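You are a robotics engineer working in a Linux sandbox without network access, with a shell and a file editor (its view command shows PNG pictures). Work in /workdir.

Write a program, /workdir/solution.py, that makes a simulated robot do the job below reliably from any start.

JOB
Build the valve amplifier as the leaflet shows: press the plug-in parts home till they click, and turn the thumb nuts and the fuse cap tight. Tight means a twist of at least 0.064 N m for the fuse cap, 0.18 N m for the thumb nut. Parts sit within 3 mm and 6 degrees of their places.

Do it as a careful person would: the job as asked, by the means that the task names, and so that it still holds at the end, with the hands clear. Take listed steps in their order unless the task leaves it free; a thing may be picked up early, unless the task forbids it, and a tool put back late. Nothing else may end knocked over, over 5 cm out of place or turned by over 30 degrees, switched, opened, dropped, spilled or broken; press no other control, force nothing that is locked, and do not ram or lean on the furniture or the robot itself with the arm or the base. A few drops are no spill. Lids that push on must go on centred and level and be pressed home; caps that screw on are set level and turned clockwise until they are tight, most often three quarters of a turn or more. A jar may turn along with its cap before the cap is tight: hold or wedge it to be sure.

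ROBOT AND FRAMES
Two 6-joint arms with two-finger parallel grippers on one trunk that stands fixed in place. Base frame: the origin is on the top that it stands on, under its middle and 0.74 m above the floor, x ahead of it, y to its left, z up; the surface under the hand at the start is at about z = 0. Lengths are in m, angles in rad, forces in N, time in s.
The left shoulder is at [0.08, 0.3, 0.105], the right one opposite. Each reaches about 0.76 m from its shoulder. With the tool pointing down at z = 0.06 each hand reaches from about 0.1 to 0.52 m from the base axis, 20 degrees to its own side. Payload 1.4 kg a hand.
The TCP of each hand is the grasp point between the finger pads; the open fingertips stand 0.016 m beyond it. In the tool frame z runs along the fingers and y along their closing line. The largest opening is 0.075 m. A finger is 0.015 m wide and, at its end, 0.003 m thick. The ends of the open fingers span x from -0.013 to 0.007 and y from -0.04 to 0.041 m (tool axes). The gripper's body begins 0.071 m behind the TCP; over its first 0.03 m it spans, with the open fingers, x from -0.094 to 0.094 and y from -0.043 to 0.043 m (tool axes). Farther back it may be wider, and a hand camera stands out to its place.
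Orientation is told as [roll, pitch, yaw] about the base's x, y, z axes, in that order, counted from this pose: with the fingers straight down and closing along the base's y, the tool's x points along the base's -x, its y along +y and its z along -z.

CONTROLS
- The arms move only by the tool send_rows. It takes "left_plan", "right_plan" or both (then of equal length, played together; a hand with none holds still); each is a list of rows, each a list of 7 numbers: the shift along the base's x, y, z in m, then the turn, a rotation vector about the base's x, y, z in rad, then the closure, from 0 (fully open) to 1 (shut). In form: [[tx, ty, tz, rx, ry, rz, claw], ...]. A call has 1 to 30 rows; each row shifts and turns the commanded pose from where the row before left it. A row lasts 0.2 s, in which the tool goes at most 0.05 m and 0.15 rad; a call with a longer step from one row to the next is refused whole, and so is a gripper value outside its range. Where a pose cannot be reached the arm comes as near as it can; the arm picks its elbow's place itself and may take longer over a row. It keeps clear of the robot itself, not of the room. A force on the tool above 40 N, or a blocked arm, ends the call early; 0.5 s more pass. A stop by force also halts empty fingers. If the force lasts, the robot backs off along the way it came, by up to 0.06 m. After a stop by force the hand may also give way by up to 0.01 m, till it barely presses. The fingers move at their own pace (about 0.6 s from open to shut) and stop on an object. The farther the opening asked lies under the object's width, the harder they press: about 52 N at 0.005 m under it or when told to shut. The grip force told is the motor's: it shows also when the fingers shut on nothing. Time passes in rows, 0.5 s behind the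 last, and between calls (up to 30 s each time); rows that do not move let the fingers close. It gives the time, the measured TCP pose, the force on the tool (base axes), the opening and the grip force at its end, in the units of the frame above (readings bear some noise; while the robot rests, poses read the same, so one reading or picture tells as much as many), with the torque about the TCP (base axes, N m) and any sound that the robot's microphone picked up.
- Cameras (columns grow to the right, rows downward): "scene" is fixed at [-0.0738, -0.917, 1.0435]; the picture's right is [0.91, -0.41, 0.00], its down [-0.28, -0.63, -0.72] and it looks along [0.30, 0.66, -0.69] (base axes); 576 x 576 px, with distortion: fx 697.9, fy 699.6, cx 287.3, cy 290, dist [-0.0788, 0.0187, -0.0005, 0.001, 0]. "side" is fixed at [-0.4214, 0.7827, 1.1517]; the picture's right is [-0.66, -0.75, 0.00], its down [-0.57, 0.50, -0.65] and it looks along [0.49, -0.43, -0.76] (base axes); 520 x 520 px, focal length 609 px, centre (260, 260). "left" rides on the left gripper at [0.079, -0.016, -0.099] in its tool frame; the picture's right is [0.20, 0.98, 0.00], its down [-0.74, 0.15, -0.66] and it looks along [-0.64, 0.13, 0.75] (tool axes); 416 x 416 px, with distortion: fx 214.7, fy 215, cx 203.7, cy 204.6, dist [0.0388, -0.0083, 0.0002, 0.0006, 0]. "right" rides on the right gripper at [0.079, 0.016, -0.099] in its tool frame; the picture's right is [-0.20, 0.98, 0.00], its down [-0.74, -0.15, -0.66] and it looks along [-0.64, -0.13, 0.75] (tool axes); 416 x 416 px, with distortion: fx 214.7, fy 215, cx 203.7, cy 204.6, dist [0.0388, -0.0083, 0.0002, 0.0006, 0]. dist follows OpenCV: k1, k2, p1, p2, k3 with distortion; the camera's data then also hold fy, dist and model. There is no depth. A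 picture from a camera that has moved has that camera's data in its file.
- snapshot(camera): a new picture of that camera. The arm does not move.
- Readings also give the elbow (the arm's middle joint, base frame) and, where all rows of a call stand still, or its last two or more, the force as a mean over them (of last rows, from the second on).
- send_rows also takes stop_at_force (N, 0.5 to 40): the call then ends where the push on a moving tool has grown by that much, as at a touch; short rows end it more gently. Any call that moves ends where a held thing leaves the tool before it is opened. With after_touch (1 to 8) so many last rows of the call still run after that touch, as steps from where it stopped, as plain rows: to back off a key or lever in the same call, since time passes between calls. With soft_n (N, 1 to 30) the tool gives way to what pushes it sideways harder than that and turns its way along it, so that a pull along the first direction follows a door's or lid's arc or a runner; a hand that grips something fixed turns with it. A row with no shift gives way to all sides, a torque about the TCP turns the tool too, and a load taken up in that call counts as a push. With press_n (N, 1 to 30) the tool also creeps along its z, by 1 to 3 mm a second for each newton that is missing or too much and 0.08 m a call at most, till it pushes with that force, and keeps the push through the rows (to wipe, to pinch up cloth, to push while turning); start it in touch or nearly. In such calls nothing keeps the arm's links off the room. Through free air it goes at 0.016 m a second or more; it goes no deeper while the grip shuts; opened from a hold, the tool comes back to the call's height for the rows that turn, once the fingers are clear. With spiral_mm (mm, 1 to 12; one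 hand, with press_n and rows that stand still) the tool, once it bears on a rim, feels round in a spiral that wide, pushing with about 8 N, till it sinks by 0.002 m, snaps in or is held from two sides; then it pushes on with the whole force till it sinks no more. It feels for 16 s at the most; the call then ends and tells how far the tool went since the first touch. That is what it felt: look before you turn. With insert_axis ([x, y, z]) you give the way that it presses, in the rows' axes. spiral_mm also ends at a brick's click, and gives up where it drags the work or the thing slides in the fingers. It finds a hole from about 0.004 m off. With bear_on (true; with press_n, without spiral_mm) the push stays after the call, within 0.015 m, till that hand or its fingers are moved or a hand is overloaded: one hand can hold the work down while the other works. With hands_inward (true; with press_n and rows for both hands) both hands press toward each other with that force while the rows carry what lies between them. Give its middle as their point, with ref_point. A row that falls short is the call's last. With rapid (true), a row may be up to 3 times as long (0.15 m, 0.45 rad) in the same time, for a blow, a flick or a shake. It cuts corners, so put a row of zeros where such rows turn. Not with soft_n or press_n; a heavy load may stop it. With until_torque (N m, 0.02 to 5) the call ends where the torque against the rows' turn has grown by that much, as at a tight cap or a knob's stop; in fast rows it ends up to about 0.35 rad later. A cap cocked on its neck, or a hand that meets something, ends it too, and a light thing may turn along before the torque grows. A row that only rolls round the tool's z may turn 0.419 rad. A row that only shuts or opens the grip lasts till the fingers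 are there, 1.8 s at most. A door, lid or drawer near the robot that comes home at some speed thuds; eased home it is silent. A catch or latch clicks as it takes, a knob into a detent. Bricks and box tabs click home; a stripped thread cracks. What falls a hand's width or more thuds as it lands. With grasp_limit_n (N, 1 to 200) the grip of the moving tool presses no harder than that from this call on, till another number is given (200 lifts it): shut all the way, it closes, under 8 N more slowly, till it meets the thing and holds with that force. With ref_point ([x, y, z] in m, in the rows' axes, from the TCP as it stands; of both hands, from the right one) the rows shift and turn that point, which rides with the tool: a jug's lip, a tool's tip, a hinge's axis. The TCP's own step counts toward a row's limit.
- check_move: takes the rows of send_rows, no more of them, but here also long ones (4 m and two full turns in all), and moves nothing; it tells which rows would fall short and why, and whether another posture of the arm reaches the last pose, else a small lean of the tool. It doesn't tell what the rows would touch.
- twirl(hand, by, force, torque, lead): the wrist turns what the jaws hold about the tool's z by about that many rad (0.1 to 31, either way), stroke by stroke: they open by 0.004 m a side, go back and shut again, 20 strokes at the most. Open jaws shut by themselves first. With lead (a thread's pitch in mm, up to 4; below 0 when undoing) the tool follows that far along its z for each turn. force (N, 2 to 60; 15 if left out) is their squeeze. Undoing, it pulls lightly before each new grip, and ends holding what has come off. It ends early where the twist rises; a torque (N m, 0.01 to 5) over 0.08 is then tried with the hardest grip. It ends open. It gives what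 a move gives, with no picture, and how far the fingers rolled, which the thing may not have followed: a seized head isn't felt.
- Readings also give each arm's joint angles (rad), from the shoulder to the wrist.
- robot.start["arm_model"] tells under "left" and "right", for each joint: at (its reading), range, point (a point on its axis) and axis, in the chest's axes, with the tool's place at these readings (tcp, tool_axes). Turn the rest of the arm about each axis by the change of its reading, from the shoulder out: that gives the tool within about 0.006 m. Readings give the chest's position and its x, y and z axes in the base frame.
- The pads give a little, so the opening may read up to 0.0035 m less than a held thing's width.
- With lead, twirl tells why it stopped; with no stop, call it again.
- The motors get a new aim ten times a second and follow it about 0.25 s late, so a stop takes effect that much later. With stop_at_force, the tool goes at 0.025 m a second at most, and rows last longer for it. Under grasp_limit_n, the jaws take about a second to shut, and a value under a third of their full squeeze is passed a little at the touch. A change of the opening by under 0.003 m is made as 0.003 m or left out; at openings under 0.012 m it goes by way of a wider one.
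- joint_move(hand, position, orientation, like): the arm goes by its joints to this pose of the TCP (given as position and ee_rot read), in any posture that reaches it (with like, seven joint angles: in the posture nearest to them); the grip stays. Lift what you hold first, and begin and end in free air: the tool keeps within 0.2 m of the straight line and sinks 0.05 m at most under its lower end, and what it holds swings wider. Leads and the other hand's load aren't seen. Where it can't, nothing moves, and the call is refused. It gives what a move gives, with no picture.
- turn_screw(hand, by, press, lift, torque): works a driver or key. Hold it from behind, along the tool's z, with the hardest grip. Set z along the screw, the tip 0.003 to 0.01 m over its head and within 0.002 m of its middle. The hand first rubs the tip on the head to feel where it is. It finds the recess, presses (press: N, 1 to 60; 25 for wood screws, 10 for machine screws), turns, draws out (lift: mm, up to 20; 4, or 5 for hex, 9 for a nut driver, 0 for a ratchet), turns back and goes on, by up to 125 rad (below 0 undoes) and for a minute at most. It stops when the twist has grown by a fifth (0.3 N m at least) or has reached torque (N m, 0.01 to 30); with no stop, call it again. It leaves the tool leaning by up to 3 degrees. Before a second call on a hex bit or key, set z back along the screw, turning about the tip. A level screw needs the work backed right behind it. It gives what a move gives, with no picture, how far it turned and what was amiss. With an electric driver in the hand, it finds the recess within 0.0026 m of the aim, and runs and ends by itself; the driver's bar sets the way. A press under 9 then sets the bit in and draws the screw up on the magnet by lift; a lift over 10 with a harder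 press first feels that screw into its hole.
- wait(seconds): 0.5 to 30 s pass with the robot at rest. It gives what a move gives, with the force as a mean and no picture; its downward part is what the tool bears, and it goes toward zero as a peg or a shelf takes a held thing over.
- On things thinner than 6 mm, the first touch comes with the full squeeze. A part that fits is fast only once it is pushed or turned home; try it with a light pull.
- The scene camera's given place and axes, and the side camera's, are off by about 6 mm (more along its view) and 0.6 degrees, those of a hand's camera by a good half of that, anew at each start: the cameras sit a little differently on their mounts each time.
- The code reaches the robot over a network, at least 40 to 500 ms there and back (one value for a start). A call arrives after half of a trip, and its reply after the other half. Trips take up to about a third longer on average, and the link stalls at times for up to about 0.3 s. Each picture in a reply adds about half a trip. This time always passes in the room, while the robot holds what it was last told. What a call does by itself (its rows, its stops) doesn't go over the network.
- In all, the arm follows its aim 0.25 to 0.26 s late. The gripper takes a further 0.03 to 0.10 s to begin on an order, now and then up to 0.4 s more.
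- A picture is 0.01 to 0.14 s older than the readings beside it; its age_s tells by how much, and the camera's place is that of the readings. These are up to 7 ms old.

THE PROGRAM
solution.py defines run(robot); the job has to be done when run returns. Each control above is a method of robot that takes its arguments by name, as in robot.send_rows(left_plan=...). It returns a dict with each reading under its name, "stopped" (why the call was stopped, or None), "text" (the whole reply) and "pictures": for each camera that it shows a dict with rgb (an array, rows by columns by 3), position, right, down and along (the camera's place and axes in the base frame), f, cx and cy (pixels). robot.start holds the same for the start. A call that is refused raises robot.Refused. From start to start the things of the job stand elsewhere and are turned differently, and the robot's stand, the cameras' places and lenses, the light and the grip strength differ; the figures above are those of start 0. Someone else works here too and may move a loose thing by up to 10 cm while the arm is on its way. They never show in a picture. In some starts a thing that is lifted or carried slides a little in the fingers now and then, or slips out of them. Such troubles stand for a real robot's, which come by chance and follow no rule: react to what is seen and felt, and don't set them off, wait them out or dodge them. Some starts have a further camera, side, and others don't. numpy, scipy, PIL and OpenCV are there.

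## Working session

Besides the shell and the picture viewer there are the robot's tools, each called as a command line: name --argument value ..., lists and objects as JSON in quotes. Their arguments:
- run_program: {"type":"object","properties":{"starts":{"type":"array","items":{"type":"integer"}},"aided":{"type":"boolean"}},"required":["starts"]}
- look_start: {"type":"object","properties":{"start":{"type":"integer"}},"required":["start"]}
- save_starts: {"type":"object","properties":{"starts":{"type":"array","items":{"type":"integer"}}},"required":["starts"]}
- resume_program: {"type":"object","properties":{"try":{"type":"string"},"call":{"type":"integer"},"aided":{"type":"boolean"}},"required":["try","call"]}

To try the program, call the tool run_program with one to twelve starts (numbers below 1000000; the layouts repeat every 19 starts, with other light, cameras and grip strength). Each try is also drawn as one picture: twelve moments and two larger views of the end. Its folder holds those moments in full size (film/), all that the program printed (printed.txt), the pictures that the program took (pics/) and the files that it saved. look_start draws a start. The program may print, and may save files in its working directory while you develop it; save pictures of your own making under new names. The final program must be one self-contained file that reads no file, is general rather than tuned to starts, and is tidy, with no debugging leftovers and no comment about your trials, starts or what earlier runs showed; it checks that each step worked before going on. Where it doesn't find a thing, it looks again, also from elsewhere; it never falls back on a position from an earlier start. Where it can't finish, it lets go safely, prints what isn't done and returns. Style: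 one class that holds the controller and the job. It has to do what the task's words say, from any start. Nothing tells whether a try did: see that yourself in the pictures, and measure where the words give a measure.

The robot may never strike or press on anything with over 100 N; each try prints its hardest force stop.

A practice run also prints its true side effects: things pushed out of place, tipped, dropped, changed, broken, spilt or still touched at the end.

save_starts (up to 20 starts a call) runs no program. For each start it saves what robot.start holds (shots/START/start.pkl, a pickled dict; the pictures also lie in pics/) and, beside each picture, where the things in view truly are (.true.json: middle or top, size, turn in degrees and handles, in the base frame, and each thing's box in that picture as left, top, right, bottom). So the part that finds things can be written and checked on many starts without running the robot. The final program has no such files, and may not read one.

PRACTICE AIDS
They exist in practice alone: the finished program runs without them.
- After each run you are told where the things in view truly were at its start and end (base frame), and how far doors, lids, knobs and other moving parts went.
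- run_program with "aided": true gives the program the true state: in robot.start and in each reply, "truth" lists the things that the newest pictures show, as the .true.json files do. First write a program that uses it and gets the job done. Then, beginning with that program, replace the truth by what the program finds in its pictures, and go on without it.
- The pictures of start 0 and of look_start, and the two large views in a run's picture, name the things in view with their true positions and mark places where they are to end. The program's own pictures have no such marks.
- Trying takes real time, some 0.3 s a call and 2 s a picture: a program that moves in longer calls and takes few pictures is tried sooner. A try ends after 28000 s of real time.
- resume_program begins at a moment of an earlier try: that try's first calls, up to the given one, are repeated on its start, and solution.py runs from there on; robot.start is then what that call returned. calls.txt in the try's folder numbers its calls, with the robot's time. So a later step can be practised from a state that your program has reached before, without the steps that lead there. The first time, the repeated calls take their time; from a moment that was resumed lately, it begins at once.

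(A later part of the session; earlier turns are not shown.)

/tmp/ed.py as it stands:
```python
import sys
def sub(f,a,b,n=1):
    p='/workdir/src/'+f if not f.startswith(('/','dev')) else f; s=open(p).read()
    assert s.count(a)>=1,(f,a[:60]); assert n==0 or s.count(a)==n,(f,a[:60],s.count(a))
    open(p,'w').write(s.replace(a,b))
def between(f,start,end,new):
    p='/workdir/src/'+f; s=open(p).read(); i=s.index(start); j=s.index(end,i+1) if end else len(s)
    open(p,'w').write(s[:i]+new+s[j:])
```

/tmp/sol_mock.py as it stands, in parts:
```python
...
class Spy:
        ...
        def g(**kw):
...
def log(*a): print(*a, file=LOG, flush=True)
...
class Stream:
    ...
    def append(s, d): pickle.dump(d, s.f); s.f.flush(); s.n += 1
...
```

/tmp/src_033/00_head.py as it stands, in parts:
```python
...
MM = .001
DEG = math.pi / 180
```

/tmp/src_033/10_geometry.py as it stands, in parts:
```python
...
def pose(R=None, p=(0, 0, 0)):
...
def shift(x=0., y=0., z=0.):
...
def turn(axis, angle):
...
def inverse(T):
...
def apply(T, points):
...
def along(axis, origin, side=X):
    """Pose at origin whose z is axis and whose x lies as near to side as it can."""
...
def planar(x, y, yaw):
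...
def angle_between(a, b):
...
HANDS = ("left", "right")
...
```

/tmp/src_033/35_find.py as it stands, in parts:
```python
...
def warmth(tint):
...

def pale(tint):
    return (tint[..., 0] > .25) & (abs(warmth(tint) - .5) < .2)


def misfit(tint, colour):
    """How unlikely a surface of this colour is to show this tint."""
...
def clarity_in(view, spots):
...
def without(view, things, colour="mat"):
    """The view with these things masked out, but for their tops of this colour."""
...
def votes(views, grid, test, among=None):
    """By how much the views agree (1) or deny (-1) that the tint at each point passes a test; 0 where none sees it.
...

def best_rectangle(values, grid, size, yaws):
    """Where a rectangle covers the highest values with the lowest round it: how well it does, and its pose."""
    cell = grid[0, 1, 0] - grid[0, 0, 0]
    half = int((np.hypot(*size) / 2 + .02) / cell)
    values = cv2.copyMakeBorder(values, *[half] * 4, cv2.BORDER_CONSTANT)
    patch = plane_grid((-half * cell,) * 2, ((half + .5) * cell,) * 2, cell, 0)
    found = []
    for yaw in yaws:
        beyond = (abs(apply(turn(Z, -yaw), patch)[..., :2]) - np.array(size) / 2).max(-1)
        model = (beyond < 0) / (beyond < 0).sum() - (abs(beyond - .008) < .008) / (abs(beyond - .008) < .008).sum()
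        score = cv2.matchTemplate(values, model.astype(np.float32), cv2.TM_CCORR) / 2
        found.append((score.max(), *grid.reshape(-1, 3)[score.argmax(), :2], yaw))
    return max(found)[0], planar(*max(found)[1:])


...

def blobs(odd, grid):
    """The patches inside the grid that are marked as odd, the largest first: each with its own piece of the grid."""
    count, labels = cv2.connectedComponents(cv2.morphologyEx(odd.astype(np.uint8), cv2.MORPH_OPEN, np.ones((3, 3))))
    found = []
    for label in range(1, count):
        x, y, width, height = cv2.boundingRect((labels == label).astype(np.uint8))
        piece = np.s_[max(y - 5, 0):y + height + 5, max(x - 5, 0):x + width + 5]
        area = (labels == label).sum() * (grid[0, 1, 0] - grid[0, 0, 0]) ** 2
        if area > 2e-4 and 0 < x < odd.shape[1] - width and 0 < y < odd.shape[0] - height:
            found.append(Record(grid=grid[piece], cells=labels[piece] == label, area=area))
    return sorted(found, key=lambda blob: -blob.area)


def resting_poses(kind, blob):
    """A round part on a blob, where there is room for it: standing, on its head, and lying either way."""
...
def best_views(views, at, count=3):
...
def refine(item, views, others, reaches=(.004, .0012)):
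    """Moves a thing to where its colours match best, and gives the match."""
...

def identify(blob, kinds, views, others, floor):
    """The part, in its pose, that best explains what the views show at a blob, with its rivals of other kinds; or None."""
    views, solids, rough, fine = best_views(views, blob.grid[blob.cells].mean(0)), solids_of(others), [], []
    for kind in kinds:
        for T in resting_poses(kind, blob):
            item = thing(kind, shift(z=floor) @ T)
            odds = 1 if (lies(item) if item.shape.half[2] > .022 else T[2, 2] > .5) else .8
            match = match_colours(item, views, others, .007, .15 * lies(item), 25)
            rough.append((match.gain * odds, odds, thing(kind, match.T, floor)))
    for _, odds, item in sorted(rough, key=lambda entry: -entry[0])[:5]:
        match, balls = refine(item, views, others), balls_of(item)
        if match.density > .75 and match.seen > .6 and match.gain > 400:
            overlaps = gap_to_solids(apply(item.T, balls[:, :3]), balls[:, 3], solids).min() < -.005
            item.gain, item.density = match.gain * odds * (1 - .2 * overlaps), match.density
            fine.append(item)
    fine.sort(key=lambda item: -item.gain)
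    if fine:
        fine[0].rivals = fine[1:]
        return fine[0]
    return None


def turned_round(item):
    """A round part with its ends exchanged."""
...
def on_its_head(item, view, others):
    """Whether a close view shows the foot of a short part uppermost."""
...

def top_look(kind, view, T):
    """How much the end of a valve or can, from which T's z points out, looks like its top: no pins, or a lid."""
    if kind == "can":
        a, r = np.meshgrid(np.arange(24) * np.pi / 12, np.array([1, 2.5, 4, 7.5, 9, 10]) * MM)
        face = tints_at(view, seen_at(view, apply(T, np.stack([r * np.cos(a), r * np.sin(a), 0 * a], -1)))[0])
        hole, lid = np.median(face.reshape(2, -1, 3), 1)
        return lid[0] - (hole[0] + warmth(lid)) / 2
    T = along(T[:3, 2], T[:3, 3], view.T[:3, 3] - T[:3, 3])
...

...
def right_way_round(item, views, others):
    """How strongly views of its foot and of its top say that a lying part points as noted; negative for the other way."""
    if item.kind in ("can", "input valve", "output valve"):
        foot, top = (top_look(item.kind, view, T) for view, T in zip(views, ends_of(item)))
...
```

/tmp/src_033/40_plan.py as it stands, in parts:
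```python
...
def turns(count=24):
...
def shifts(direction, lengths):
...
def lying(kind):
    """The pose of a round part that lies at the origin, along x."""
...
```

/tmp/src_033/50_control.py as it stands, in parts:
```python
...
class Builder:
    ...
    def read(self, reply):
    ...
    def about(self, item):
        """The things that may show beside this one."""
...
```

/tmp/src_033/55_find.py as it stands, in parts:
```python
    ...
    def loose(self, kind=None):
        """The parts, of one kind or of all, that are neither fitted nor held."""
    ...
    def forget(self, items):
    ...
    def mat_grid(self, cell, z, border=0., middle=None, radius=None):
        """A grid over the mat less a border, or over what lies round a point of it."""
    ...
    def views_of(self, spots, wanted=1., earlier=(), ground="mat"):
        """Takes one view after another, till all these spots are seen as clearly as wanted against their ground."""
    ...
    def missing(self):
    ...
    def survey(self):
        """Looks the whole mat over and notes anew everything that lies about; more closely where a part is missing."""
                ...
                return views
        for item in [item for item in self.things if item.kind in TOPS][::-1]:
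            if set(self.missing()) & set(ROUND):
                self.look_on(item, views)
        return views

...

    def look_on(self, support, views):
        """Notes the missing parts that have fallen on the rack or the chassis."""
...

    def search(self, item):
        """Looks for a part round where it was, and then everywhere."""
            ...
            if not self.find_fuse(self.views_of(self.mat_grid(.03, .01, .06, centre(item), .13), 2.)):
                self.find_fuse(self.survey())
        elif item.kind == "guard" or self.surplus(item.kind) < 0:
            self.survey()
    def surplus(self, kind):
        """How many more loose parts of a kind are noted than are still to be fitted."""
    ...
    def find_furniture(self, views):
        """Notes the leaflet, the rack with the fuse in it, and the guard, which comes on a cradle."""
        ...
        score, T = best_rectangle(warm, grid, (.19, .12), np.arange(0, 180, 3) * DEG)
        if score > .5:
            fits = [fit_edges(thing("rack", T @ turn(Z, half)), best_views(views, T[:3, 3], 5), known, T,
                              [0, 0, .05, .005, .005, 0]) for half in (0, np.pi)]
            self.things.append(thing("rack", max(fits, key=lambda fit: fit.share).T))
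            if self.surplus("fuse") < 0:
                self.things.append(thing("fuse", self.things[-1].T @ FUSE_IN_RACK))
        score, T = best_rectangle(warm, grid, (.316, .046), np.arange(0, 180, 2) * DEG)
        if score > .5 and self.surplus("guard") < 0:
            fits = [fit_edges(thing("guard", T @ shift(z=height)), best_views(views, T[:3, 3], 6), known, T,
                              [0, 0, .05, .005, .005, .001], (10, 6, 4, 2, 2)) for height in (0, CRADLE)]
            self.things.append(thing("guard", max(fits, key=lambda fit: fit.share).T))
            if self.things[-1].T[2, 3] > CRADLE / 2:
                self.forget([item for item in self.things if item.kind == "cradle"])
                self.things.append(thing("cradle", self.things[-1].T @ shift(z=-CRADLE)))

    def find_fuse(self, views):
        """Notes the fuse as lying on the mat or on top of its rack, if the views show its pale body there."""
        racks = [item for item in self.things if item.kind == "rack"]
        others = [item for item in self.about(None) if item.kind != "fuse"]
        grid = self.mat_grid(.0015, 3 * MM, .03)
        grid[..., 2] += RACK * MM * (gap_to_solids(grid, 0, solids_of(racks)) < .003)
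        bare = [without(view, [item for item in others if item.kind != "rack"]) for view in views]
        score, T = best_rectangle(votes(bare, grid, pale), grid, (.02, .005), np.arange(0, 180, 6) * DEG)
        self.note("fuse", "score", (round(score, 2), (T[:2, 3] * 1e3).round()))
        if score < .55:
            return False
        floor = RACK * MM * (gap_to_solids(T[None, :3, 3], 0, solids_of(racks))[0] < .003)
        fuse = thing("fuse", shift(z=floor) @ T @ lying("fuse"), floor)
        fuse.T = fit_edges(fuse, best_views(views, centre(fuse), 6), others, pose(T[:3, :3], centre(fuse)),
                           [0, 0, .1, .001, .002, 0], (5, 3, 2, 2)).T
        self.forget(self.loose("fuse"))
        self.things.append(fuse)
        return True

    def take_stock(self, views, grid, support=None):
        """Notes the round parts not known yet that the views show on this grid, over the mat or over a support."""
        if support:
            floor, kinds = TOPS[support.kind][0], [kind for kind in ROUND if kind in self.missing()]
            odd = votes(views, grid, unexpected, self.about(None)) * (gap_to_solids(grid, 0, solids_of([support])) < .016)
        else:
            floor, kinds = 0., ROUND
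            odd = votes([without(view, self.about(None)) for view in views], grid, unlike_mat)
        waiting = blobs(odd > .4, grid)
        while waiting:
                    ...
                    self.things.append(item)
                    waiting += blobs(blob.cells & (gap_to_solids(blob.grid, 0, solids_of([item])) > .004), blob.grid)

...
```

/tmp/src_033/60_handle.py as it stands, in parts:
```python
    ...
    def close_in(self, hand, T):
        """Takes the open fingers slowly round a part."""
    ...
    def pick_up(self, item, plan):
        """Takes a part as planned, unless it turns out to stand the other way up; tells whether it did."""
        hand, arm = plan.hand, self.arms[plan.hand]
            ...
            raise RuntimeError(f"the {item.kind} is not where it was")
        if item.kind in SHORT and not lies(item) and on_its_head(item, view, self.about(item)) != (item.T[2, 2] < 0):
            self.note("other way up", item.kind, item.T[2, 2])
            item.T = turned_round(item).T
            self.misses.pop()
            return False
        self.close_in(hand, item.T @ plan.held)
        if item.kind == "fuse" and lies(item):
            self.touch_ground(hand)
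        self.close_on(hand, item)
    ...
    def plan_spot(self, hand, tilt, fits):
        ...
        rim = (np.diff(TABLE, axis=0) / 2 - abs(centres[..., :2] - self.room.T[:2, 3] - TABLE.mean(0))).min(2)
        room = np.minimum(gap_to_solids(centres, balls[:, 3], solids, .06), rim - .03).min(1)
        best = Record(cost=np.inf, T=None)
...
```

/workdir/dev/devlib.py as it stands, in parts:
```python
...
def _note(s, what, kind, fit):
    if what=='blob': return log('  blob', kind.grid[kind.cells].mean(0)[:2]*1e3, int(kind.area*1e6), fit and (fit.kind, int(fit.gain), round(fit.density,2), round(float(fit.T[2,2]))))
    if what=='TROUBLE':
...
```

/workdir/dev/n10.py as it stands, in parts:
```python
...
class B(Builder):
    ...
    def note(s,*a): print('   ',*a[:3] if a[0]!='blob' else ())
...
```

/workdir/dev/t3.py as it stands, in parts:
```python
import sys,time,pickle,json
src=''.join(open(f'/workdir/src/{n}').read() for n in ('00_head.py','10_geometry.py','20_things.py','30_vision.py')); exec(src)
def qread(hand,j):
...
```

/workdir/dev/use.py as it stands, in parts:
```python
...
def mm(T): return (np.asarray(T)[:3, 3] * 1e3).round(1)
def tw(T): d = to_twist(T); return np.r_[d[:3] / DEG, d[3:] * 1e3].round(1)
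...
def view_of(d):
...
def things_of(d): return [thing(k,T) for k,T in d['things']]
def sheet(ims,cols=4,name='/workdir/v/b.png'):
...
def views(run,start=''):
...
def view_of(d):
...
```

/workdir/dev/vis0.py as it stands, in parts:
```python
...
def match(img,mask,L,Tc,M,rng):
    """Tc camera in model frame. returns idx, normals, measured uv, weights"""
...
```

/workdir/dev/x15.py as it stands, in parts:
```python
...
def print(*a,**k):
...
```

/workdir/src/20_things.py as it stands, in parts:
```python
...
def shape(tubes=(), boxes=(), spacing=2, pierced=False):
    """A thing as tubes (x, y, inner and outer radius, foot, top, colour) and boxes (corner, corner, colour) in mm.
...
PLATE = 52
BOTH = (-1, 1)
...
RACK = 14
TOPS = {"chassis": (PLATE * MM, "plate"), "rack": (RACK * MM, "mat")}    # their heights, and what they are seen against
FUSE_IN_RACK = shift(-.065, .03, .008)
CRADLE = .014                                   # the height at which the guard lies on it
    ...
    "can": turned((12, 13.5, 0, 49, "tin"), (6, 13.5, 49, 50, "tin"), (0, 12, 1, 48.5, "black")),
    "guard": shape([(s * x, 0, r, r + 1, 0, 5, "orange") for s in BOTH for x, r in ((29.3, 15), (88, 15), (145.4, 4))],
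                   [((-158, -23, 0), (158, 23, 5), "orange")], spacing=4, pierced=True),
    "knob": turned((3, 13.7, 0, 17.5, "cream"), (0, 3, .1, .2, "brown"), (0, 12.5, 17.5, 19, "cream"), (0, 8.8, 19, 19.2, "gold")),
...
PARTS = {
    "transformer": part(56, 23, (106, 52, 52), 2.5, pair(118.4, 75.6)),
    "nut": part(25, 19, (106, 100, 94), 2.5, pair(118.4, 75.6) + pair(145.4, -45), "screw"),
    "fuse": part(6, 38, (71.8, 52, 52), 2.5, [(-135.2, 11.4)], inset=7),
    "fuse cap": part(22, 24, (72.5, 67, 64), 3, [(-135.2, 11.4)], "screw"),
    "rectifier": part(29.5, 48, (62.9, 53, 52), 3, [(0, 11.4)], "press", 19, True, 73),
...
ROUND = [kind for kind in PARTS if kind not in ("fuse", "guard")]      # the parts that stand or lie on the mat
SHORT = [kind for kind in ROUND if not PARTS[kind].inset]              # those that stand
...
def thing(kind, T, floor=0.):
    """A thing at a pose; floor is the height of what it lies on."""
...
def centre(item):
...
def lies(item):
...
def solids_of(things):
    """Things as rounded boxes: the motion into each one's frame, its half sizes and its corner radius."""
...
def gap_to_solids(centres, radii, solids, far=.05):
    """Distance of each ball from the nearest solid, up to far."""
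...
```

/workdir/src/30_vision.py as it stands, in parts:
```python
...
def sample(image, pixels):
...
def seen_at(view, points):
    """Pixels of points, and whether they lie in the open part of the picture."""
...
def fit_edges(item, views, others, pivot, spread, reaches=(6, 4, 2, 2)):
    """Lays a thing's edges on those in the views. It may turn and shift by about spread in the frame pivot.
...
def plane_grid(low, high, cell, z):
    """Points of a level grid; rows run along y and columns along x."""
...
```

View /workdir/v/b.png

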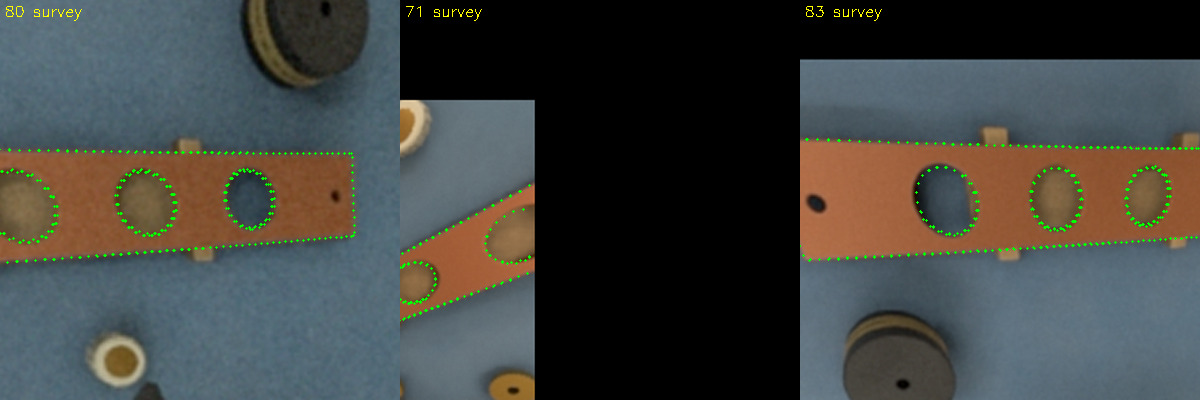

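```bash
cd /workdir; cat > /tmp/e.py <<'EOF'
exec(open('/workdir/dev/ed.py').read())
sub('20_things.py','''shape([(s * x, 0, r, r + 1, 0, 5, "orange") for s in BOTH for x, r in ((29.3, 15), (88, 15), (145.4, 4))],
                   [((-158, -23, 0), (158, 23, 5), "orange")], spacing=4, pierced=True),''','''shape([(x, 0, 15, 16, 0, 5, "orange") for x in (-88, -29.3, 29.3, 88)],
                   [((-159, -23, 0), (159, 23, 5), "orange")], spacing=4, pierced=True),''')
EOF
python3 /tmp/e.py; cat > dev/n16.py <<'EOF'
exec(open('/workdir/dev/use.py').read())
old=shape([], [((-158, -23, 0), (158, 23, 5), "orange")], spacing=4)
for run,st in (('030',63),('030',80),('030',83),('030',88),('030',91),('030',93),('033',99)):
    V=[d for d in views(run,st) if d['tag']=='guard' and d['camera'] in HANDS and d['arms'][d['camera']]['load']=='guard']
    for d in V[:4] if run=='030' else V[1:6]:
        v=view_of(d); th=[t for t in things_of(d) if t.kind not in('room','bases')]; g=[t for t in th if t.kind=='guard'][0]; oth=[t for t in th if t is not g]
        pads=d['arms'][d['camera']]['tool']@shift(z=.008); out=[]
        tr=[t for t in d['truth'] or [] if 'guard' in t['name']]; c=d['truth'][0] if d['truth'] else None; ch=[t for t in th if t.kind=='chassis'][0]
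        P=apply(ch.T@inverse(planar(*c['centre'][:2],c['yaw']*DEG)),tr[0]['centre']) if tr and 'chassis' in c['name'] else None
        for sh in (old,g.shape):
            f=fit_edges(Record(shape=sh,T=g.T),[v],oth,pads,[.01,.02,.01,.0012,.0007,.0012],(8,5,3,2))
            out.append('%.2f/%d %s'%(f.share,f.count,(apply(inverse(f.T),P)-g.shape.middle)*1e3 if P is not None else tw(f.motion)))
        print(st,d['n'],*out)
EOF
python3 dev/n16.py | sed 's/  */ /g'
```

```text
63 1066 0.97/74 [-2.1 0.2 -0.3] 0.76/200 [ 0.9 0.2 -0.2]
63 1068 0.87/62 [-1.6 0.4 -0.5] 0.55/188 [-0.9 0.5 -0.7]
63 1070 0.81/59 [-1.5 -0.2 -1.5] 0.55/184 [-0.7 -0.2 -1.4]
63 1107 0.86/59 [-1.9 0.5 -1.3] 0.57/184 [-0.8 0.6 -1.5]
80 1420 0.82/60 [ 0.6 -0.4 -2.5] 0.67/201 [-0.3 -0.4 -2.5]
80 1433 0.90/77 [-1.3 0.3 -0.9] 0.61/196 [-0.5 0.4 -1.4]
80 1435 0.62/73 [ 0.6 2. -0.2] 0.43/193 [ 1.5 2.1 -0.6]
80 1437 0.60/73 [-0.6 -0.9 -0.8] 0.50/199 [-1.6 -0.9 -1.1]
83 1146 0.69/55 [ 3.4 0. -3.3] 0.51/117 [ 3. 0. -3.5]
83 1149 0.62/40 [ 1. 0.6 -2.3] 0.48/112 [ 0.2 0.5 -2.1]
83 1151 0.68/40 [ 1.6 -0.1 -0.7] 0.41/111 [ 1. -0.1 -0.7]
88 1271 0.74/58 [-7. 3.3 -0.4] 0.63/175 [-1.8 3.2 -0.6]
88 1286 0.95/80 [-2.7 0.4 -1. ] 0.62/209 [-1.2 0.4 -1. ]
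88 1288 0.86/80 [-2.2 -1.1 -0.5] 0.65/208 [-1. -1.1 -0.5]
88 1290 0.92/79 [-1.6 0.4 -3.1] 0.68/207 [ 0.3 0.3 -2.8]
93 1285 0.93/75 [-1.1 -0.1 -1.5] 0.68/199 [-0.5 -0.1 -1.2]
93 1287 0.70/77 [-0.7 0.9 -0.6] 0.56/215 [-0.7 0.9 -0.6]
93 1289 0.68/75 [-0.7 0. -1.2] 0.55/207 [-0.8 -0. -1.3]
99 582 0.53/60 [ 1.5 -0.4 -65.7] 0.25/132 [ 0.3 -0.3 -65.4]
99 724 0.60/60 [-11.9 -0.5 1.1] 0.27/184 [-10.7 -0.4 1.1]
99 726 0.40/60 [-10.1 0.2 -0.1] 0.29/186 [-7.8 0.2 0.2]
99 728 0.47/60 [-10.7 -1.1 0.8] 0.24/186 [-9.4 -1.1 0.8]
99 761 0.35/62 [-10.5 0.7 1.3] 0.30/188 [-8.4 0.7 1.9]
```

```bash
cd /workdir; cat > dev/n17.py <<'EOF'
exec(open('/workdir/dev/use.py').read())
def paleness(views, grid):
    """By how much each point of a grid is paler than what lies round it, from -1 to 1, as the views agree."""
    yes, total = 0, .02
    for view in views:
        weight = clarity_in(view, grid)
        level = (60 * np.log1p(sample(view.image, seen_at(view, grid)[0]).min(-1) / 12)).astype(np.uint8)
        yes, total = yes + weight * np.clip((level - 1. * cv2.medianBlur(level, 15)) / LIM - 1, -1, 1), total + weight
    return (yes / total).astype(np.float32)
LIM=float(sys.argv[1]); ims=[]
for run,st,n0,n1,at in (('033',95,329,410,(156.7,52.9,55)),('033',106,437,560,(221.8,-39,55)),('033',102,286,362,(246.3,-79,3)),('033',103,380,463,(389.6,411,3)),('033',105,336,416,(306,485,3)),('033',96,0,0,(249,296.6,3)),('033',98,0,0,(344.6,386,17)),('033',101,0,0,(249.5,86.6,3))):
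    if not n0:
        L=open(f'/workdir/runs/{run}_start{st}/log.txt').read(); import re; n0=int(re.search(r'DROPPED fuse (?:up|over).*\nTROUBLE n (\d+)',L)[1]); n1=n0+16
    D=[d for d in views(run,st) if n0<d['n']<=n1 and d['camera'] in HANDS]; V=[view_of(d) for d in D]; th=[t for t in things_of(D[-1]) if t.kind not in('room','bases','fuse')]
    at=np.array(at)*MM; ch=[t for t in th if t.kind=='chassis']; racks=[t for t in th if t.kind=='rack']; out=[]
    for ground in ('mat','plate'):
        if ground=='mat':
            grid=plane_grid(at-.25,at+.25,.0015,.003); grid[...,2]+=RACK*MM*(gap_to_solids(grid,0,solids_of(racks))<.003); bare=[without(v,[t for t in th if t.kind!='rack']) for v in V]
        else:
            c=ch[0].T[:3,3]; grid=plane_grid(c-.2,c+.2,.0015,.055); bare=[without(v,th,'plate') for v in V]
        P=paleness(bare,grid); s,T=best_rectangle(P,grid,(.02,.005),np.arange(0,180,6)*DEG); far=np.linalg.norm(grid[...,:2]-at[:2],axis=-1)>.025
        s2,T2=best_rectangle(P*far,grid,(.02,.005),np.arange(0,180,6)*DEG); out.append('%s %.2f off %.0f, other %.2f %s'%(ground,s,np.linalg.norm(T[:2,3]-at[:2])*1e3,s2,mm(T2)[:2]))
        if (ground=='plate')==(at[2]>.04): ims.append(cv2.resize(np.dstack([(P*127+128).astype(np.uint8)]*3),(300,300)))
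    print(st,len(V),*out)
sheet(ims)
EOF
python3 dev/n17.py 6
```

```text
95 36 mat 0.52 off 248, other 0.52 [-69.3 153.9] plate 0.56 off 1, other 0.38 [222.4 129. ]
106 54 mat 0.38 off 114, other 0.38 [115.8 -82. ] plate 0.54 off 2, other 0.46 [ 214.7 -258. ]
102 34 mat 0.74 off 4, other 0.38 [ 456.8 -185. ] plate 0.46 off 87, other 0.46 [ 318.4 -127.9]
103 37 mat 0.82 off 4, other 0.38 [174.1 338. ] plate 0.48 off 322, other 0.48 [243.8 124.1]
105 37 mat 0.37 off 106, other 0.37 [200.  482.5] plate 0.43 off 148, other 0.43 [270.7 341.5]Traceback (most recent call last):
  File "/workdir/dev/n17.py", line 13, in <module>
    L=open(f'/workdir/runs/{run}_start{st}/log.txt').read(); import re; n0=int(re.search(r'DROPPED fuse (?:up|over).*\nTROUBLE n (\d+)',L)[1]); n1=n0+16
                                                                               ~~~~~~~~~~~~~~~~~~~~~~~~~~~~~~~~~~~~~~~~~~~~~~~~~~~~~~~~~~~^^^
TypeError: 'NoneType' object is not subscriptable
```

View /workdir/v/b.png

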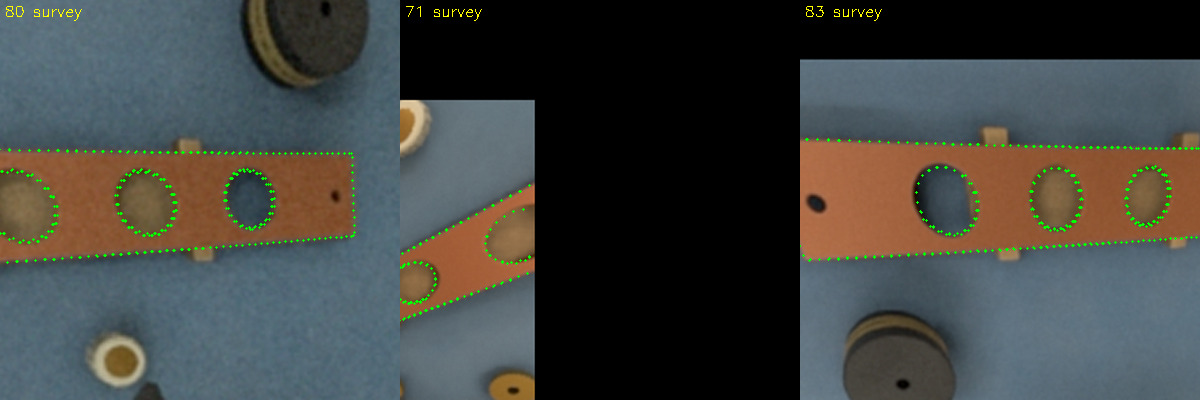

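```bash
cd /workdir; sed -i 's#np.clip((level - 1. \* cv2.medianBlur(level, 15)) / LIM - 1, -1, 1)#np.clip((level - 1. * cv2.medianBlur(level, 15)) / LIM - .3, 0, 1) * 2#; s#(?:up|over).\*\\nTROUBLE#\\s+(?:up|over)[^\\n]*\\nTROUBLE#; s#DROPPED fuse \\s#DROPPED fuse\\s#; s#(P\*127+128)#(P*127)#' dev/n17.py; python3 dev/n17.py 8
```

```text
95 36 mat 0.56 off 237, other 0.56 [-73.8  -3.6] plate 0.70 off 1, other 0.70 [304.9 150. ]
106 54 mat 0.46 off 154, other 0.46 [ 201.3 -191.5] plate 0.84 off 331, other 0.84 [ 403.7 -315. ]
102 34 mat 0.85 off 2, other 0.38 [377.3 -92. ] plate 0.65 off 193, other 0.65 [ 339.4 -247.9]
103 37 mat 0.89 off 4, other 0.33 [315.1 446. ] plate 0.65 off 319, other 0.65 [243.8 127.1]
105 37 mat 0.46 off 102, other 0.46 [264.5 578.5] plate 0.60 off 149, other 0.60 [264.7 341.5]
96 5 mat 0.93 off 2, other 0.45 [390.5 423.1] plate 0.52 off 213, other 0.52 [338.7 103.1]
98 6 mat 0.89 off 7, other 0.44 [360.1 551.5] plate 0.58 off 115, other 0.58 [293.4 283.6]
101 5 mat 0.89 off 2, other 0.44 [86.5 25.6] plate 0.61 off 253, other 0.61 [ 262.5 -166.3]
```

View /workdir/v/b.png

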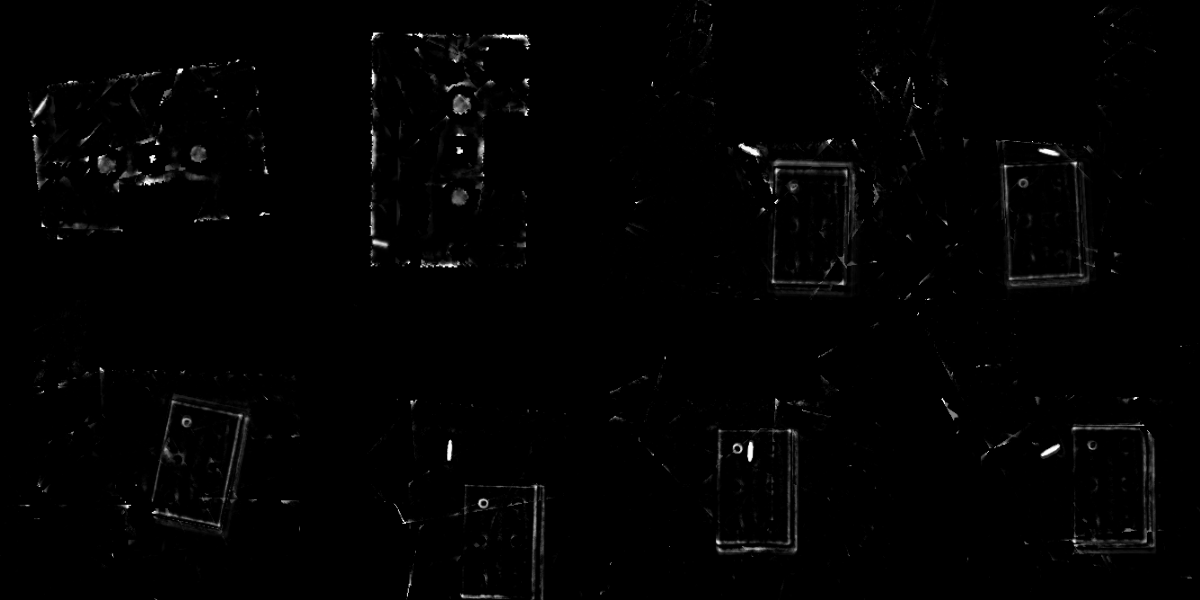

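```bash
cd /workdir; python3 - <<'EOF'
s=open('dev/n17.py').read()
a=s.index('        level = (60'); b=s.index('        yes, total = yes')
s=s[:a]+'''        level, shown = 60 * np.log1p(sample(view.image, seen_at(view, grid)[0]).min(-1) / 12), np.float32(weight > 0)
        level = np.where(shown, level, cv2.blur(level * shown, (31, 31)) / (cv2.blur(shown, (31, 31)) + 1e-3)).astype(np.uint8)
'''+s[b:]
s=s.replace("('033',105,336,416,(306,485,3))","('033',105,800,947,(306,485,3))")
open('dev/n17.py','w').write(s)
EOF
python3 dev/n17.py 8
```

```text
95 36 mat 0.75 off 237, other 0.75 [-73.8  -3.6] plate 0.72 off 1, other 0.46 [451.9 105. ]
106 54 mat 0.30 off 99, other 0.30 [277.8  42.5] plate 0.69 off 2, other 0.66 [ 409.7 -315. ]
102 34 mat 0.84 off 4, other 0.37 [290.3 -50. ] plate 0.46 off 360, other 0.46 [ 388.9 -409.9]
103 37 mat 0.91 off 4, other 0.33 [432.1 440. ] plate 0.34 off 242, other 0.34 [360.8 170.6]
105 63 mat 0.35 off 162, other 0.35 [411.5 608.5] plate 0.53 off 147, other 0.53 [336.7 341.5]
96 5 mat 0.93 off 2, other 0.45 [390.5 418.6] plate 0.43 off 260, other 0.43 [446.7 127.1]
98 6 mat 0.89 off 7, other 0.42 [360.1 550. ] plate 0.34 off 113, other 0.34 [297.9 283.6]
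101 5 mat 0.90 off 2, other 0.39 [296.5  49.6] plate 0.49 off 350, other 0.49 [ 300.  -259.3]
```

```bash
cd /workdir; cat > /tmp/e.py <<'EOF'
exec(open('/workdir/dev/ed.py').read())
sub('35_find.py','''def pale(tint):
    return (tint[..., 0] > .25) & (abs(warmth(tint) - .5) < .2)


''','')
sub('35_find.py','''def best_rectangle(''','''def paleness(views, grid):
    """How far the views agree (0 to 2) that each point of a fine grid is paler than what lies round it."""
    yes, total = 0, .02
    for view in views:
        weight = clarity_in(view, grid)
        level, shown = 60 * np.log1p(sample(view.image, seen_at(view, grid)[0]).min(-1) / 12), np.float32(weight > 0)
        level = np.where(shown, level, cv2.blur(level * shown, (31, 31)) / (cv2.blur(shown, (31, 31)) + 1e-3))
        contrast = level - cv2.medianBlur(level.astype(np.uint8), 15)
        yes, total = yes + weight * np.clip(contrast / 4 - .7, 0, 2), total + weight
    return (yes / total).astype(np.float32)


def best_rectangle(''')
sub('35_find.py','''def identify(''','''def best_fit(kind, poses, views, others, spread):
    """The best of the edge fits that begin at these poses of a thing."""
    return max((fit_edges(thing(kind, T), best_views(views, T[:3, 3], 6), others, T, spread, (10, 6, 4, 2, 2)) for T in poses),
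               key=lambda fit: fit.share)


def edge_share(item, views, others):
    """The share of a part's edges that the views show at its pose, or nearly so."""
    spread = [0, 0, .15 * lies(item), .003, .003, .0005]
    fits = [fit_edges(item, [view], others, pose(None, centre(item)), spread, (5, 3, 2)) for view in views]
    return np.average([fit.share for fit in fits], weights=[fit.count + 1e-6 for fit in fits])


def rest_by_edges(item, views, others, margin):
    """Tells by its edges whether a short part stands or lies: gives the share that shows, and the part as it rests.

    Another pose has to beat the noted one by a margin.
    """
    options = [(edge_share(item, views, others) + margin, item)]
    if options[0][0] < .75:
        spot = shift(*centre(item)[:2], item.floor)
        upright = thing(item.kind, spot, item.floor)
        for option in [upright, turned_round(upright)] + [thing(item.kind, T, item.floor) for T in spot @ turns(12) @ lying(item.kind)]:
            refine(option, views, others)
            options.append((edge_share(option, views, others) + .03 * (option is upright), option))
    return max(options, key=lambda entry: entry[0])


def identify(''')
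sub('35_find.py','''            item.gain, item.density = match.gain * odds * (1 - .2 * overlaps), match.density
            fine.append(item)
    fine.sort(key=lambda item: -item.gain)
    if fine:
        fine[0].rivals = fine[1:]
        return fine[0]
    return None
''','''            item.gain = match.gain * odds * (1 - .2 * overlaps)
            fine.append(item)
    if not fine:
        return None
    item, *rivals = sorted(fine, key=lambda item: -item.gain)
    if item.kind in SHORT:
        share, resting = rest_by_edges(item, views, others, .05)
        item.T, item.gain = resting.T, item.gain * min(1.8 * share, 1)
    item.rivals = rivals
    return item
''')
between('55_find.py','''        if score > .5:
            fits = [fit_edges(thing("rack"''','''    def take_stock(''','''        if score > .5:
            rack = thing("rack", best_fit("rack", [T, T @ turn(Z, np.pi)], views, known, [0, 0, .05, .005, .005, 0]).T)
            self.things += [rack] + [thing("fuse", rack.T @ FUSE_IN_RACK)] * (self.surplus("fuse") < 0)
        score, T = best_rectangle(warm, grid, (.316, .046), np.arange(0, 180, 2) * DEG)
        if score > .5 and self.surplus("guard") < 0:
            fit = best_fit("guard", T @ shifts(Z, (0, CRADLE)), views, known, [0, 0, .05, .005, .005, .001])
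            self.note("guard", "fit", fit)
            if fit.share < .5:      # it rests askew on something
                fit = best_fit("guard", shift(z=.01) @ T @ shifts(X, (-.015, 0, .015)), views, known, [.1, .08, .05, .005, .005, .008])
                self.note("guard", "askew", fit)
            self.things.append(thing("guard", fit.T))
        self.find_cradle(views, warm * (gap_to_solids(grid, 0, solids_of(self.about(None))) > .01), grid)

    def find_cradle(self, views, warm, grid):
        """Notes the guard's cradle: where it was, under the guard, or where wood shows that nothing else explains."""
        before = [item for item in self.things if item.kind == "cradle"]
        poses = [item.T for item in before] + [along(Z, item.T[:3, 3] * [1, 1, 0], item.T[:3, 0])
                                               for item in self.loose("guard") if item.T[2, 3] > CRADLE / 2]
        score, T = best_rectangle(warm, grid, (.146, .032), np.arange(0, 180, 4) * DEG)
        poses += [T] * (score > .5)
        if poses:
            self.forget(before)
            fit = best_fit("cradle", poses, views, self.about(None), [0, 0, .03, .003, .003, 0])
            self.note("cradle", "%d %.2f" % (len(poses), score), fit)
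            self.things.append(thing("cradle", fit.T))

    def find_fuse(self, views, support=None):
        """Notes the fuse as lying on the mat and its rack, or on the chassis, if the views show its pale body there."""
        racks = [item for item in self.things if item.kind == "rack"]
        others = [item for item in self.about(None) if item.kind != "fuse"]
        if support:
            grid = self.mat_grid(.0015, (PLATE + 3) * MM, 0, support.T[:3, 3], .2)
            bare = [without(view, others, "plate") for view in views]
        else:
            grid = self.mat_grid(.0015, 3 * MM, .03)
            grid[..., 2] += RACK * MM * (gap_to_solids(grid, 0, solids_of(racks)) < .003)
            bare = [without(view, [item for item in others if item.kind != "rack"]) for view in views]
        score, T = best_rectangle(paleness(bare, grid), grid, (.02, .005), np.arange(0, 180, 6) * DEG)
        self.note("fuse", "score", (round(score, 2), (T[:2, 3] * 1e3).round()))
        if score < .6:
            return False
        floor = PLATE * MM if support else RACK * MM * (gap_to_solids(T[None, :3, 3], 0, solids_of(racks))[0] < .003)
        fuse = thing("fuse", shift(z=floor) @ T @ lying("fuse"), floor)
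        fuse.T = fit_edges(fuse, best_views(views, centre(fuse), 6), others, pose(T[:3, :3], centre(fuse)),
                           [0, 0, .1, .001, .002, 0], (5, 3, 2, 2)).T
        self.forget(self.loose("fuse"))
        self.things.append(fuse)
        return True

''')
EOF
python3 /tmp/e.py; grep -n "def take_stock" src/55_find.py; sed -i 's/round(fit.density,2), //' dev/devlib.py
cat > dev/n18.py <<'EOF'
exec(open('/workdir/dev/use.py').read())
ims=[]
for run,st,n0,n1 in (('033',100,643,790),('033',97,1025,1162)):
    D=[d for d in views(run,st) if n0<d['n']<=n1 and d['camera'] in HANDS and not d['arms'][d['camera']]['load']]; V=[view_of(d) for d in D]; th=[t for t in things_of(D[-1]) if t.kind not in('room','bases')]
    ch=[t for t in th if t.kind=='chassis'][0]; c=ch.T[:3,3]; print(len(V),sum(clarity_in(v,c[None]+.06*Z)[0] for v in V))
    for h in (.008,.016,.028):
        grid=plane_grid(c-.2,c+.2,.002,.052+h); odd=votes(V,grid,unexpected,th); ims.append(cv2.resize(np.dstack([(odd*127+128).astype(np.uint8),(odd*127+128).astype(np.uint8),((odd<.4)*(odd*127+128)).astype(np.uint8)]),(400,400)))
sheet(ims,3)
EOF
python3 dev/n18.py
```

```text
164:    def take_stock(self, views, grid, support=None):
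61 9.280158096004325
65 12.636393284871634
```

View /workdir/v/b.png

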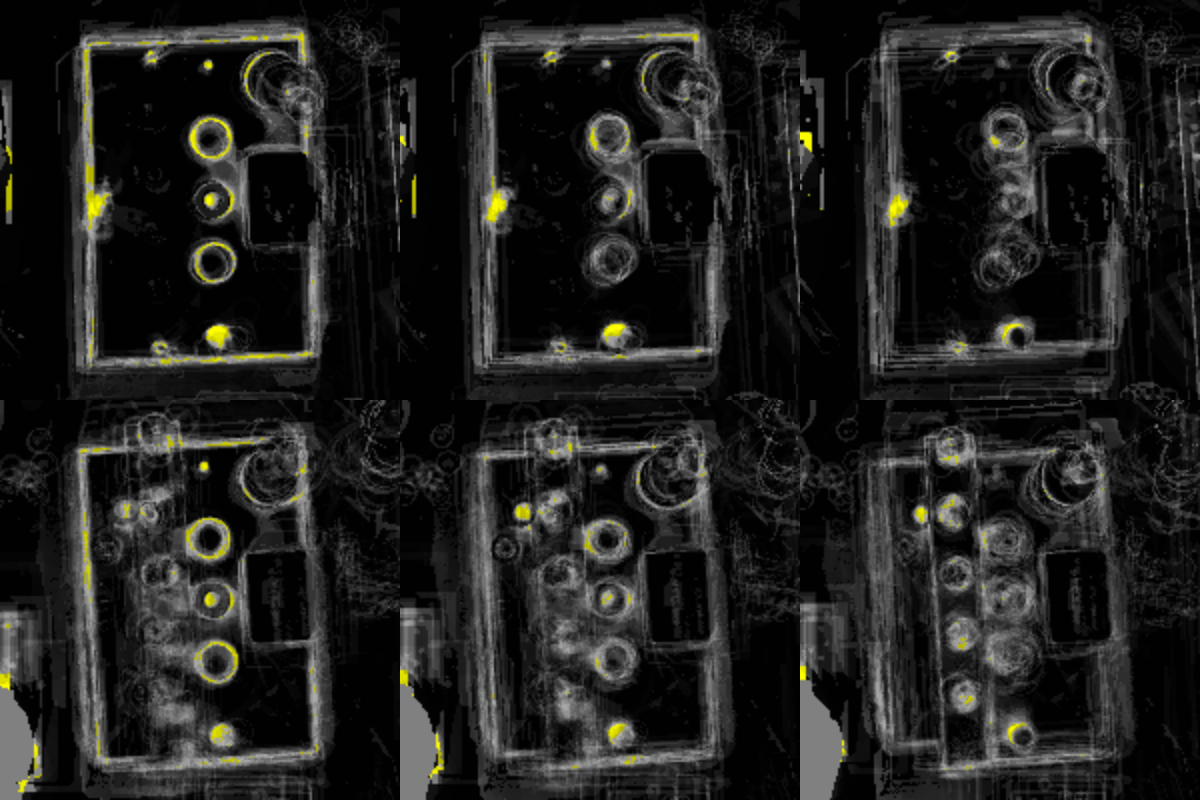

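```bash
cd /workdir; cat > dev/n18.py <<'EOF'
exec(open('/workdir/dev/use.py').read().replace('area > 2e-4','area > 1e-4'))
import re
exec(open('/workdir/src/35_find.py').read().replace('area > 2e-4','area > 1e-4'))
for run,st,n0,n1,kind in (('033',100,643,790,'input valve'),('033',97,1025,1162,'knob')):
    D=[d for d in views(run,st) if n0<d['n']<=n1 and d['camera'] in HANDS and not d['arms'][d['camera']]['load']]; V=[view_of(d) for d in D]; th=[t for t in things_of(D[-1]) if t.kind not in('room','bases')]
    ch=[t for t in th if t.kind=='chassis'][0]; c=ch.T[:3,3]
    for h in (.01,.02):
        grid=plane_grid(c-.2,c+.2,.002,.052+h); odd=votes(V,grid,unexpected,th)*(gap_to_solids(grid*[1,1,0]+.06*Z,0,solids_of([ch]))<.016)
        for blob in blobs(odd>.4,grid):
            at=blob.grid[blob.cells].mean(0); gap=gap_to_solids(blob.grid[blob.cells],0,solids_of(th)).max(); print(st,h,at*1e3,int(blob.area*1e6),'gap %.0f'%(gap*1e3))
            vs=best_views(V,at)
            for k in (kind,'nut','can'):
              out=[]
              for T in resting_poses(k,blob):
                it=thing(k,shift(z=.052)@T,.052); m=refine(it,vs,th,(.007,.004,.0012)); out.append('%d:%d/%.2f/%.1f e%.2f'%(round(T[2,2]),m.gain,m.density,m.seen,edge_share(it,vs,th)))
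              print('    ',k,*out)
EOF
python3 dev/n18.py
```

```text
100 0.01 [ 348.2 -154.7   62. ] 296 gap 3
     input valve 1:-213/-0.44/1.0 e0.17 -1:-252/-0.49/1.0 e0.19
     nut 1:-136/-0.66/0.4 e0.43 -1:-128/-0.88/0.3 e0.45 0:-61/-0.66/0.3 e0.51 0:-88/-0.82/0.4 e0.40
     can 1:-91/-0.08/1.0 e0.15 -1:-351/-0.30/1.0 e0.09
100 0.01 [ 226. -282.   62.] 276 gap 11
     input valve 1:400/0.92/1.0 e0.47 -1:302/0.67/1.0 e0.37
     nut 1:-486/-0.88/1.0 e0.28 -1:-431/-0.79/1.0 e0.26 0:-99/-0.28/1.0 e0.36 0:-81/-0.24/1.0 e0.30
     can 1:585/0.61/1.0 e0.27 -1:378/0.39/1.0 e0.29
100 0.02 [ 228.1 -280.    72. ] 284 gap 20
     input valve 1:360/0.76/1.0 e0.49 -1:295/0.59/1.0 e0.42
     nut 1:-408/-0.74/1.0 e0.41 -1:-494/-0.92/1.0 e0.23 0:-153/-0.38/1.0 e0.37 0:-203/-0.49/1.0 e0.23
     can 1:512/0.45/1.0 e0.25 -1:241/0.21/1.0 e0.31
100 0.02 [ 343.7 -158.8   72. ] 132 gap 2
     input valve 1:-249/-0.50/1.0 e0.14 -1:-294/-0.56/1.0 e0.10
     nut 0:-54/-0.50/0.3 e0.60 0:-35/-0.48/0.2 e0.41
     can
97 0.01 [300.2 294.5  62. ] 132 gap 2
     knob
     nut 0:-164/-0.82/0.6 e0.29 0:-168/-0.86/0.7 e0.25
     can
97 0.02 [205.7  77.   72. ] 168 gap 20
     knob 1:526/0.79/1.0 e0.76 -1:219/0.31/1.0 e0.26 0:181/0.39/0.9 e0.25 0:134/0.23/1.0 e0.35
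     nut 1:149/0.33/1.0 e0.31 -1:160/0.35/1.0 e0.32 0:222/0.74/0.9 e0.34 0:212/0.72/0.9 e0.35
     can 1:265/0.22/1.0 e0.20 -1:-99/-0.08/1.0 e0.20
97 0.02 [297.7 293.8  72. ] 120 gap 2
     knob
     nut 0:-40/-0.56/0.4 e0.44 0:-36/-0.49/0.4 e0.49
     can
```

```bash
cd /workdir; cat > /tmp/e.py <<'EOF'
exec(open('/workdir/dev/ed.py').read())
sub('35_find.py','def blobs(odd, grid):','def blobs(odd, grid, least):')
sub('35_find.py','area > 2e-4','area > least')
sub('35_find.py','''        if match.density > .75 and match.seen > .6 and match.gain > 400:''','''        if match.density > .75 * contrast and match.seen > .6 and match.gain > 400 * contrast:''')
sub('35_find.py','''rough, fine = best_views(views, blob.grid[blob.cells].mean(0)), solids_of(others), [], []
''','''rough, fine = best_views(views, blob.grid[blob.cells].mean(0)), solids_of(others), [], []
    contrast = .6 if floor else 1       # parts stand out best on the mat
''')
sub('35_find.py','''def top_look(''','''def true_rest(item, view, others):
    """The pose in which a close view shows a short part to rest: as noted, on its other end, or fallen over."""
    resting = rest_by_edges(item, [view], others, .15)[1]
    if lies(resting):
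        return resting.T
    standing = resting if lies(item) else item
    return (standing if on_its_head(standing, view, others) == (standing.T[2, 2] < 0) else turned_round(standing)).T


def top_look(''')
sub('55_find.py','''        for item in [item for item in self.things if item.kind in TOPS][::-1]:
            if set(self.missing()) & set(ROUND):
                self.look_on(item, views)
''','''        for support in [item for item in self.things if item.kind in TOPS][::-1]:
            for height in (.01, .02):
                if set(self.missing()) & set(ROUND):
                    views = self.views_on(support, views)
                    self.take_stock(views, self.grid_on(support, .002, height), support)
''')
between('55_find.py','    def look_on(','    def search(','''    def grid_on(self, support, cell, height):
        """A grid at a height over the top of the rack or the chassis."""
        return self.mat_grid(cell, TOPS[support.kind][0] + height, 0, support.T[:3, 3], np.linalg.norm(support.shape.half[:2]))

    def views_on(self, support, earlier):
        """Adds views till the top of the rack or the chassis is seen well."""
        (floor, ground), half = TOPS[support.kind], support.shape.half[:2]
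        return self.views_of(apply(support.T, plane_grid(.01 - half, half, .025, floor + .012)), 3., earlier, ground)

''')
sub('55_find.py','''                self.find_fuse(self.survey())
''','''                views = self.survey()
                if not self.find_fuse(views):
                    self.find_fuse(self.views_on(self.chassis, views), self.chassis)
''')
sub('55_find.py','''self.mat_grid(.0015, (PLATE + 3) * MM, 0, support.T[:3, 3], .2)''','''self.grid_on(support, .0015, 3 * MM)''')
sub('55_find.py','''            floor, kinds = TOPS[support.kind][0], [kind for kind in ROUND if kind in self.missing()]
            odd = votes(views, grid, unexpected, self.about(None)) * (gap_to_solids(grid, 0, solids_of([support])) < .016)
        else:
            floor, kinds = 0., ROUND
''','''            floor, least, kinds = TOPS[support.kind][0], 1.2e-4, [kind for kind in ROUND if kind in self.missing()]
            over = gap_to_solids(grid, grid[..., 2] - floor, solids_of([support])) < .004
            odd = votes(views, grid, unexpected, self.about(None)) * over
        else:
            floor, least, kinds = 0., 2e-4, ROUND
''')
sub('55_find.py','blobs(odd > .4, grid)','blobs(odd > .4, grid, least)')
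sub('55_find.py','> .004), blob.grid)','> .004), blob.grid, least)')
sub('60_handle.py','''        if item.kind in SHORT and not lies(item) and on_its_head(item, view, self.about(item)) != (item.T[2, 2] < 0):
            self.note("other way up", item.kind, item.T[2, 2])
            item.T = turned_round(item).T
            self.misses.pop()
            return False
        self.close_in(hand, item.T @ plan.held)
        if item.kind == "fuse" and lies(item):
''','''        T = true_rest(item, view, self.about(item)) if item.kind in SHORT else item.T
        if angle_between(T[:3, 2], item.T[:3, 2]) > .4:
            self.note("other way up", item.kind, (round(item.T[2, 2]), round(T[2, 2])))
            item.T = T
            self.misses.pop()
            return False
        self.close_in(hand, item.T @ plan.held)
        if centre(item)[2] < item.floor + 4.5 * MM:
''')
sub('60_handle.py','''unless it turns out to stand the other way up''','''unless it turns out to rest another way''')
sub('60_handle.py','rim - .03)','rim - .045)')
EOF
python3 /tmp/e.py; cat > dev/n19.py <<'EOF'
exec(open('/workdir/dev/use.py').read())
import re
class Off(Builder):
    def __init__(s,d):
        s.things=things_of(d); s.arms={}; s.chassis=[t for t in s.things if t.kind=='chassis'][0]; s.room=[t for t in s.things if t.kind=='room'][0]; s.out=[]
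        for t in s.things: t.fitted=t.kind in PARTS and t.T[2,3]>.045
    def note(s,a,b,f):
        if a!='blob': s.out.append('%s %s %s'%(a,b,'%.2f/%d'%(f.share,f.count) if hasattr(f,'share') else f))
def err(b,D,kind):
    t=[t for d in D for t in d['truth'] or [] if kind in t['name']]; c=[d['truth'][0] for d in D if d['truth'] and 'chassis' in d['truth'][0]['name']]
    g=b.loose(kind)
    if not(t and c and g): return None
    P=apply(b.chassis.T@inverse(planar(*c[-1]['centre'][:2],c[-1]['yaw']*DEG)),t[-1]['centre']); return (apply(inverse(g[0].T),P)-g[0].shape.middle)*1e3,t[-1]['tilt'],round(math.acos(min(g[0].T[2,2],1))/DEG)
if __name__=='__main__':
  for st in (96,97,99,100,104,95,102,105):
    V=views('033',st); L=open(f'/workdir/runs/033_start{st}/log.txt').read(); n=[k for k,d in enumerate(V) if d['tag']=='transformer'][0]
    sets=[('first',[d for d in V[:n] if d['tag']=='survey'])]
    m=re.search(r'DROPPED guard[^\n]*\nTROUBLE n (\d+)',L)
    if m:
        S=[d for d in V if d['n']>int(m[1])]; k=[i for i,d in enumerate(S) if d['tag']!='survey'][0]; sets.append(('drop',S[:k]))
    for tag,D in sets:
        b=Off(D[0]); b.forget(b.loose()); b.find_furniture([view_of(d) for d in D if d['camera'] in HANDS]); print(st,tag,len(D),*b.out,'err',err(b,D,'guard'),[mm(t.T)[:2] for t in b.things if t.kind=='cradle'])
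EOF
python3 dev/n19.py | sed 's/array//g'
```

```text
Traceback (most recent call last):
  File "/workdir/dev/n19.py", line 22, in <module>
    b=Off(D[0]); b.forget(b.loose()); b.find_furniture([view_of(d) for d in D if d['camera'] in HANDS]); print(st,tag,len(D),*b.out,'err',err(b,D,'guard'),[mm(t.T)[:2] for t in b.things if t.kind=='cradle'])
                                      ~~~~~~~~~~~~~~~~^^^^^^^^^^^^^^^^^^^^^^^^^^^^^^^^^^^^^^^^^^^^^^^^^
  File "<string>", line 1592, in find_furniture
  File "<string>", line 1600, in find_cradle
TypeError: can't multiply sequence by non-int of type 'numpy.bool'
```

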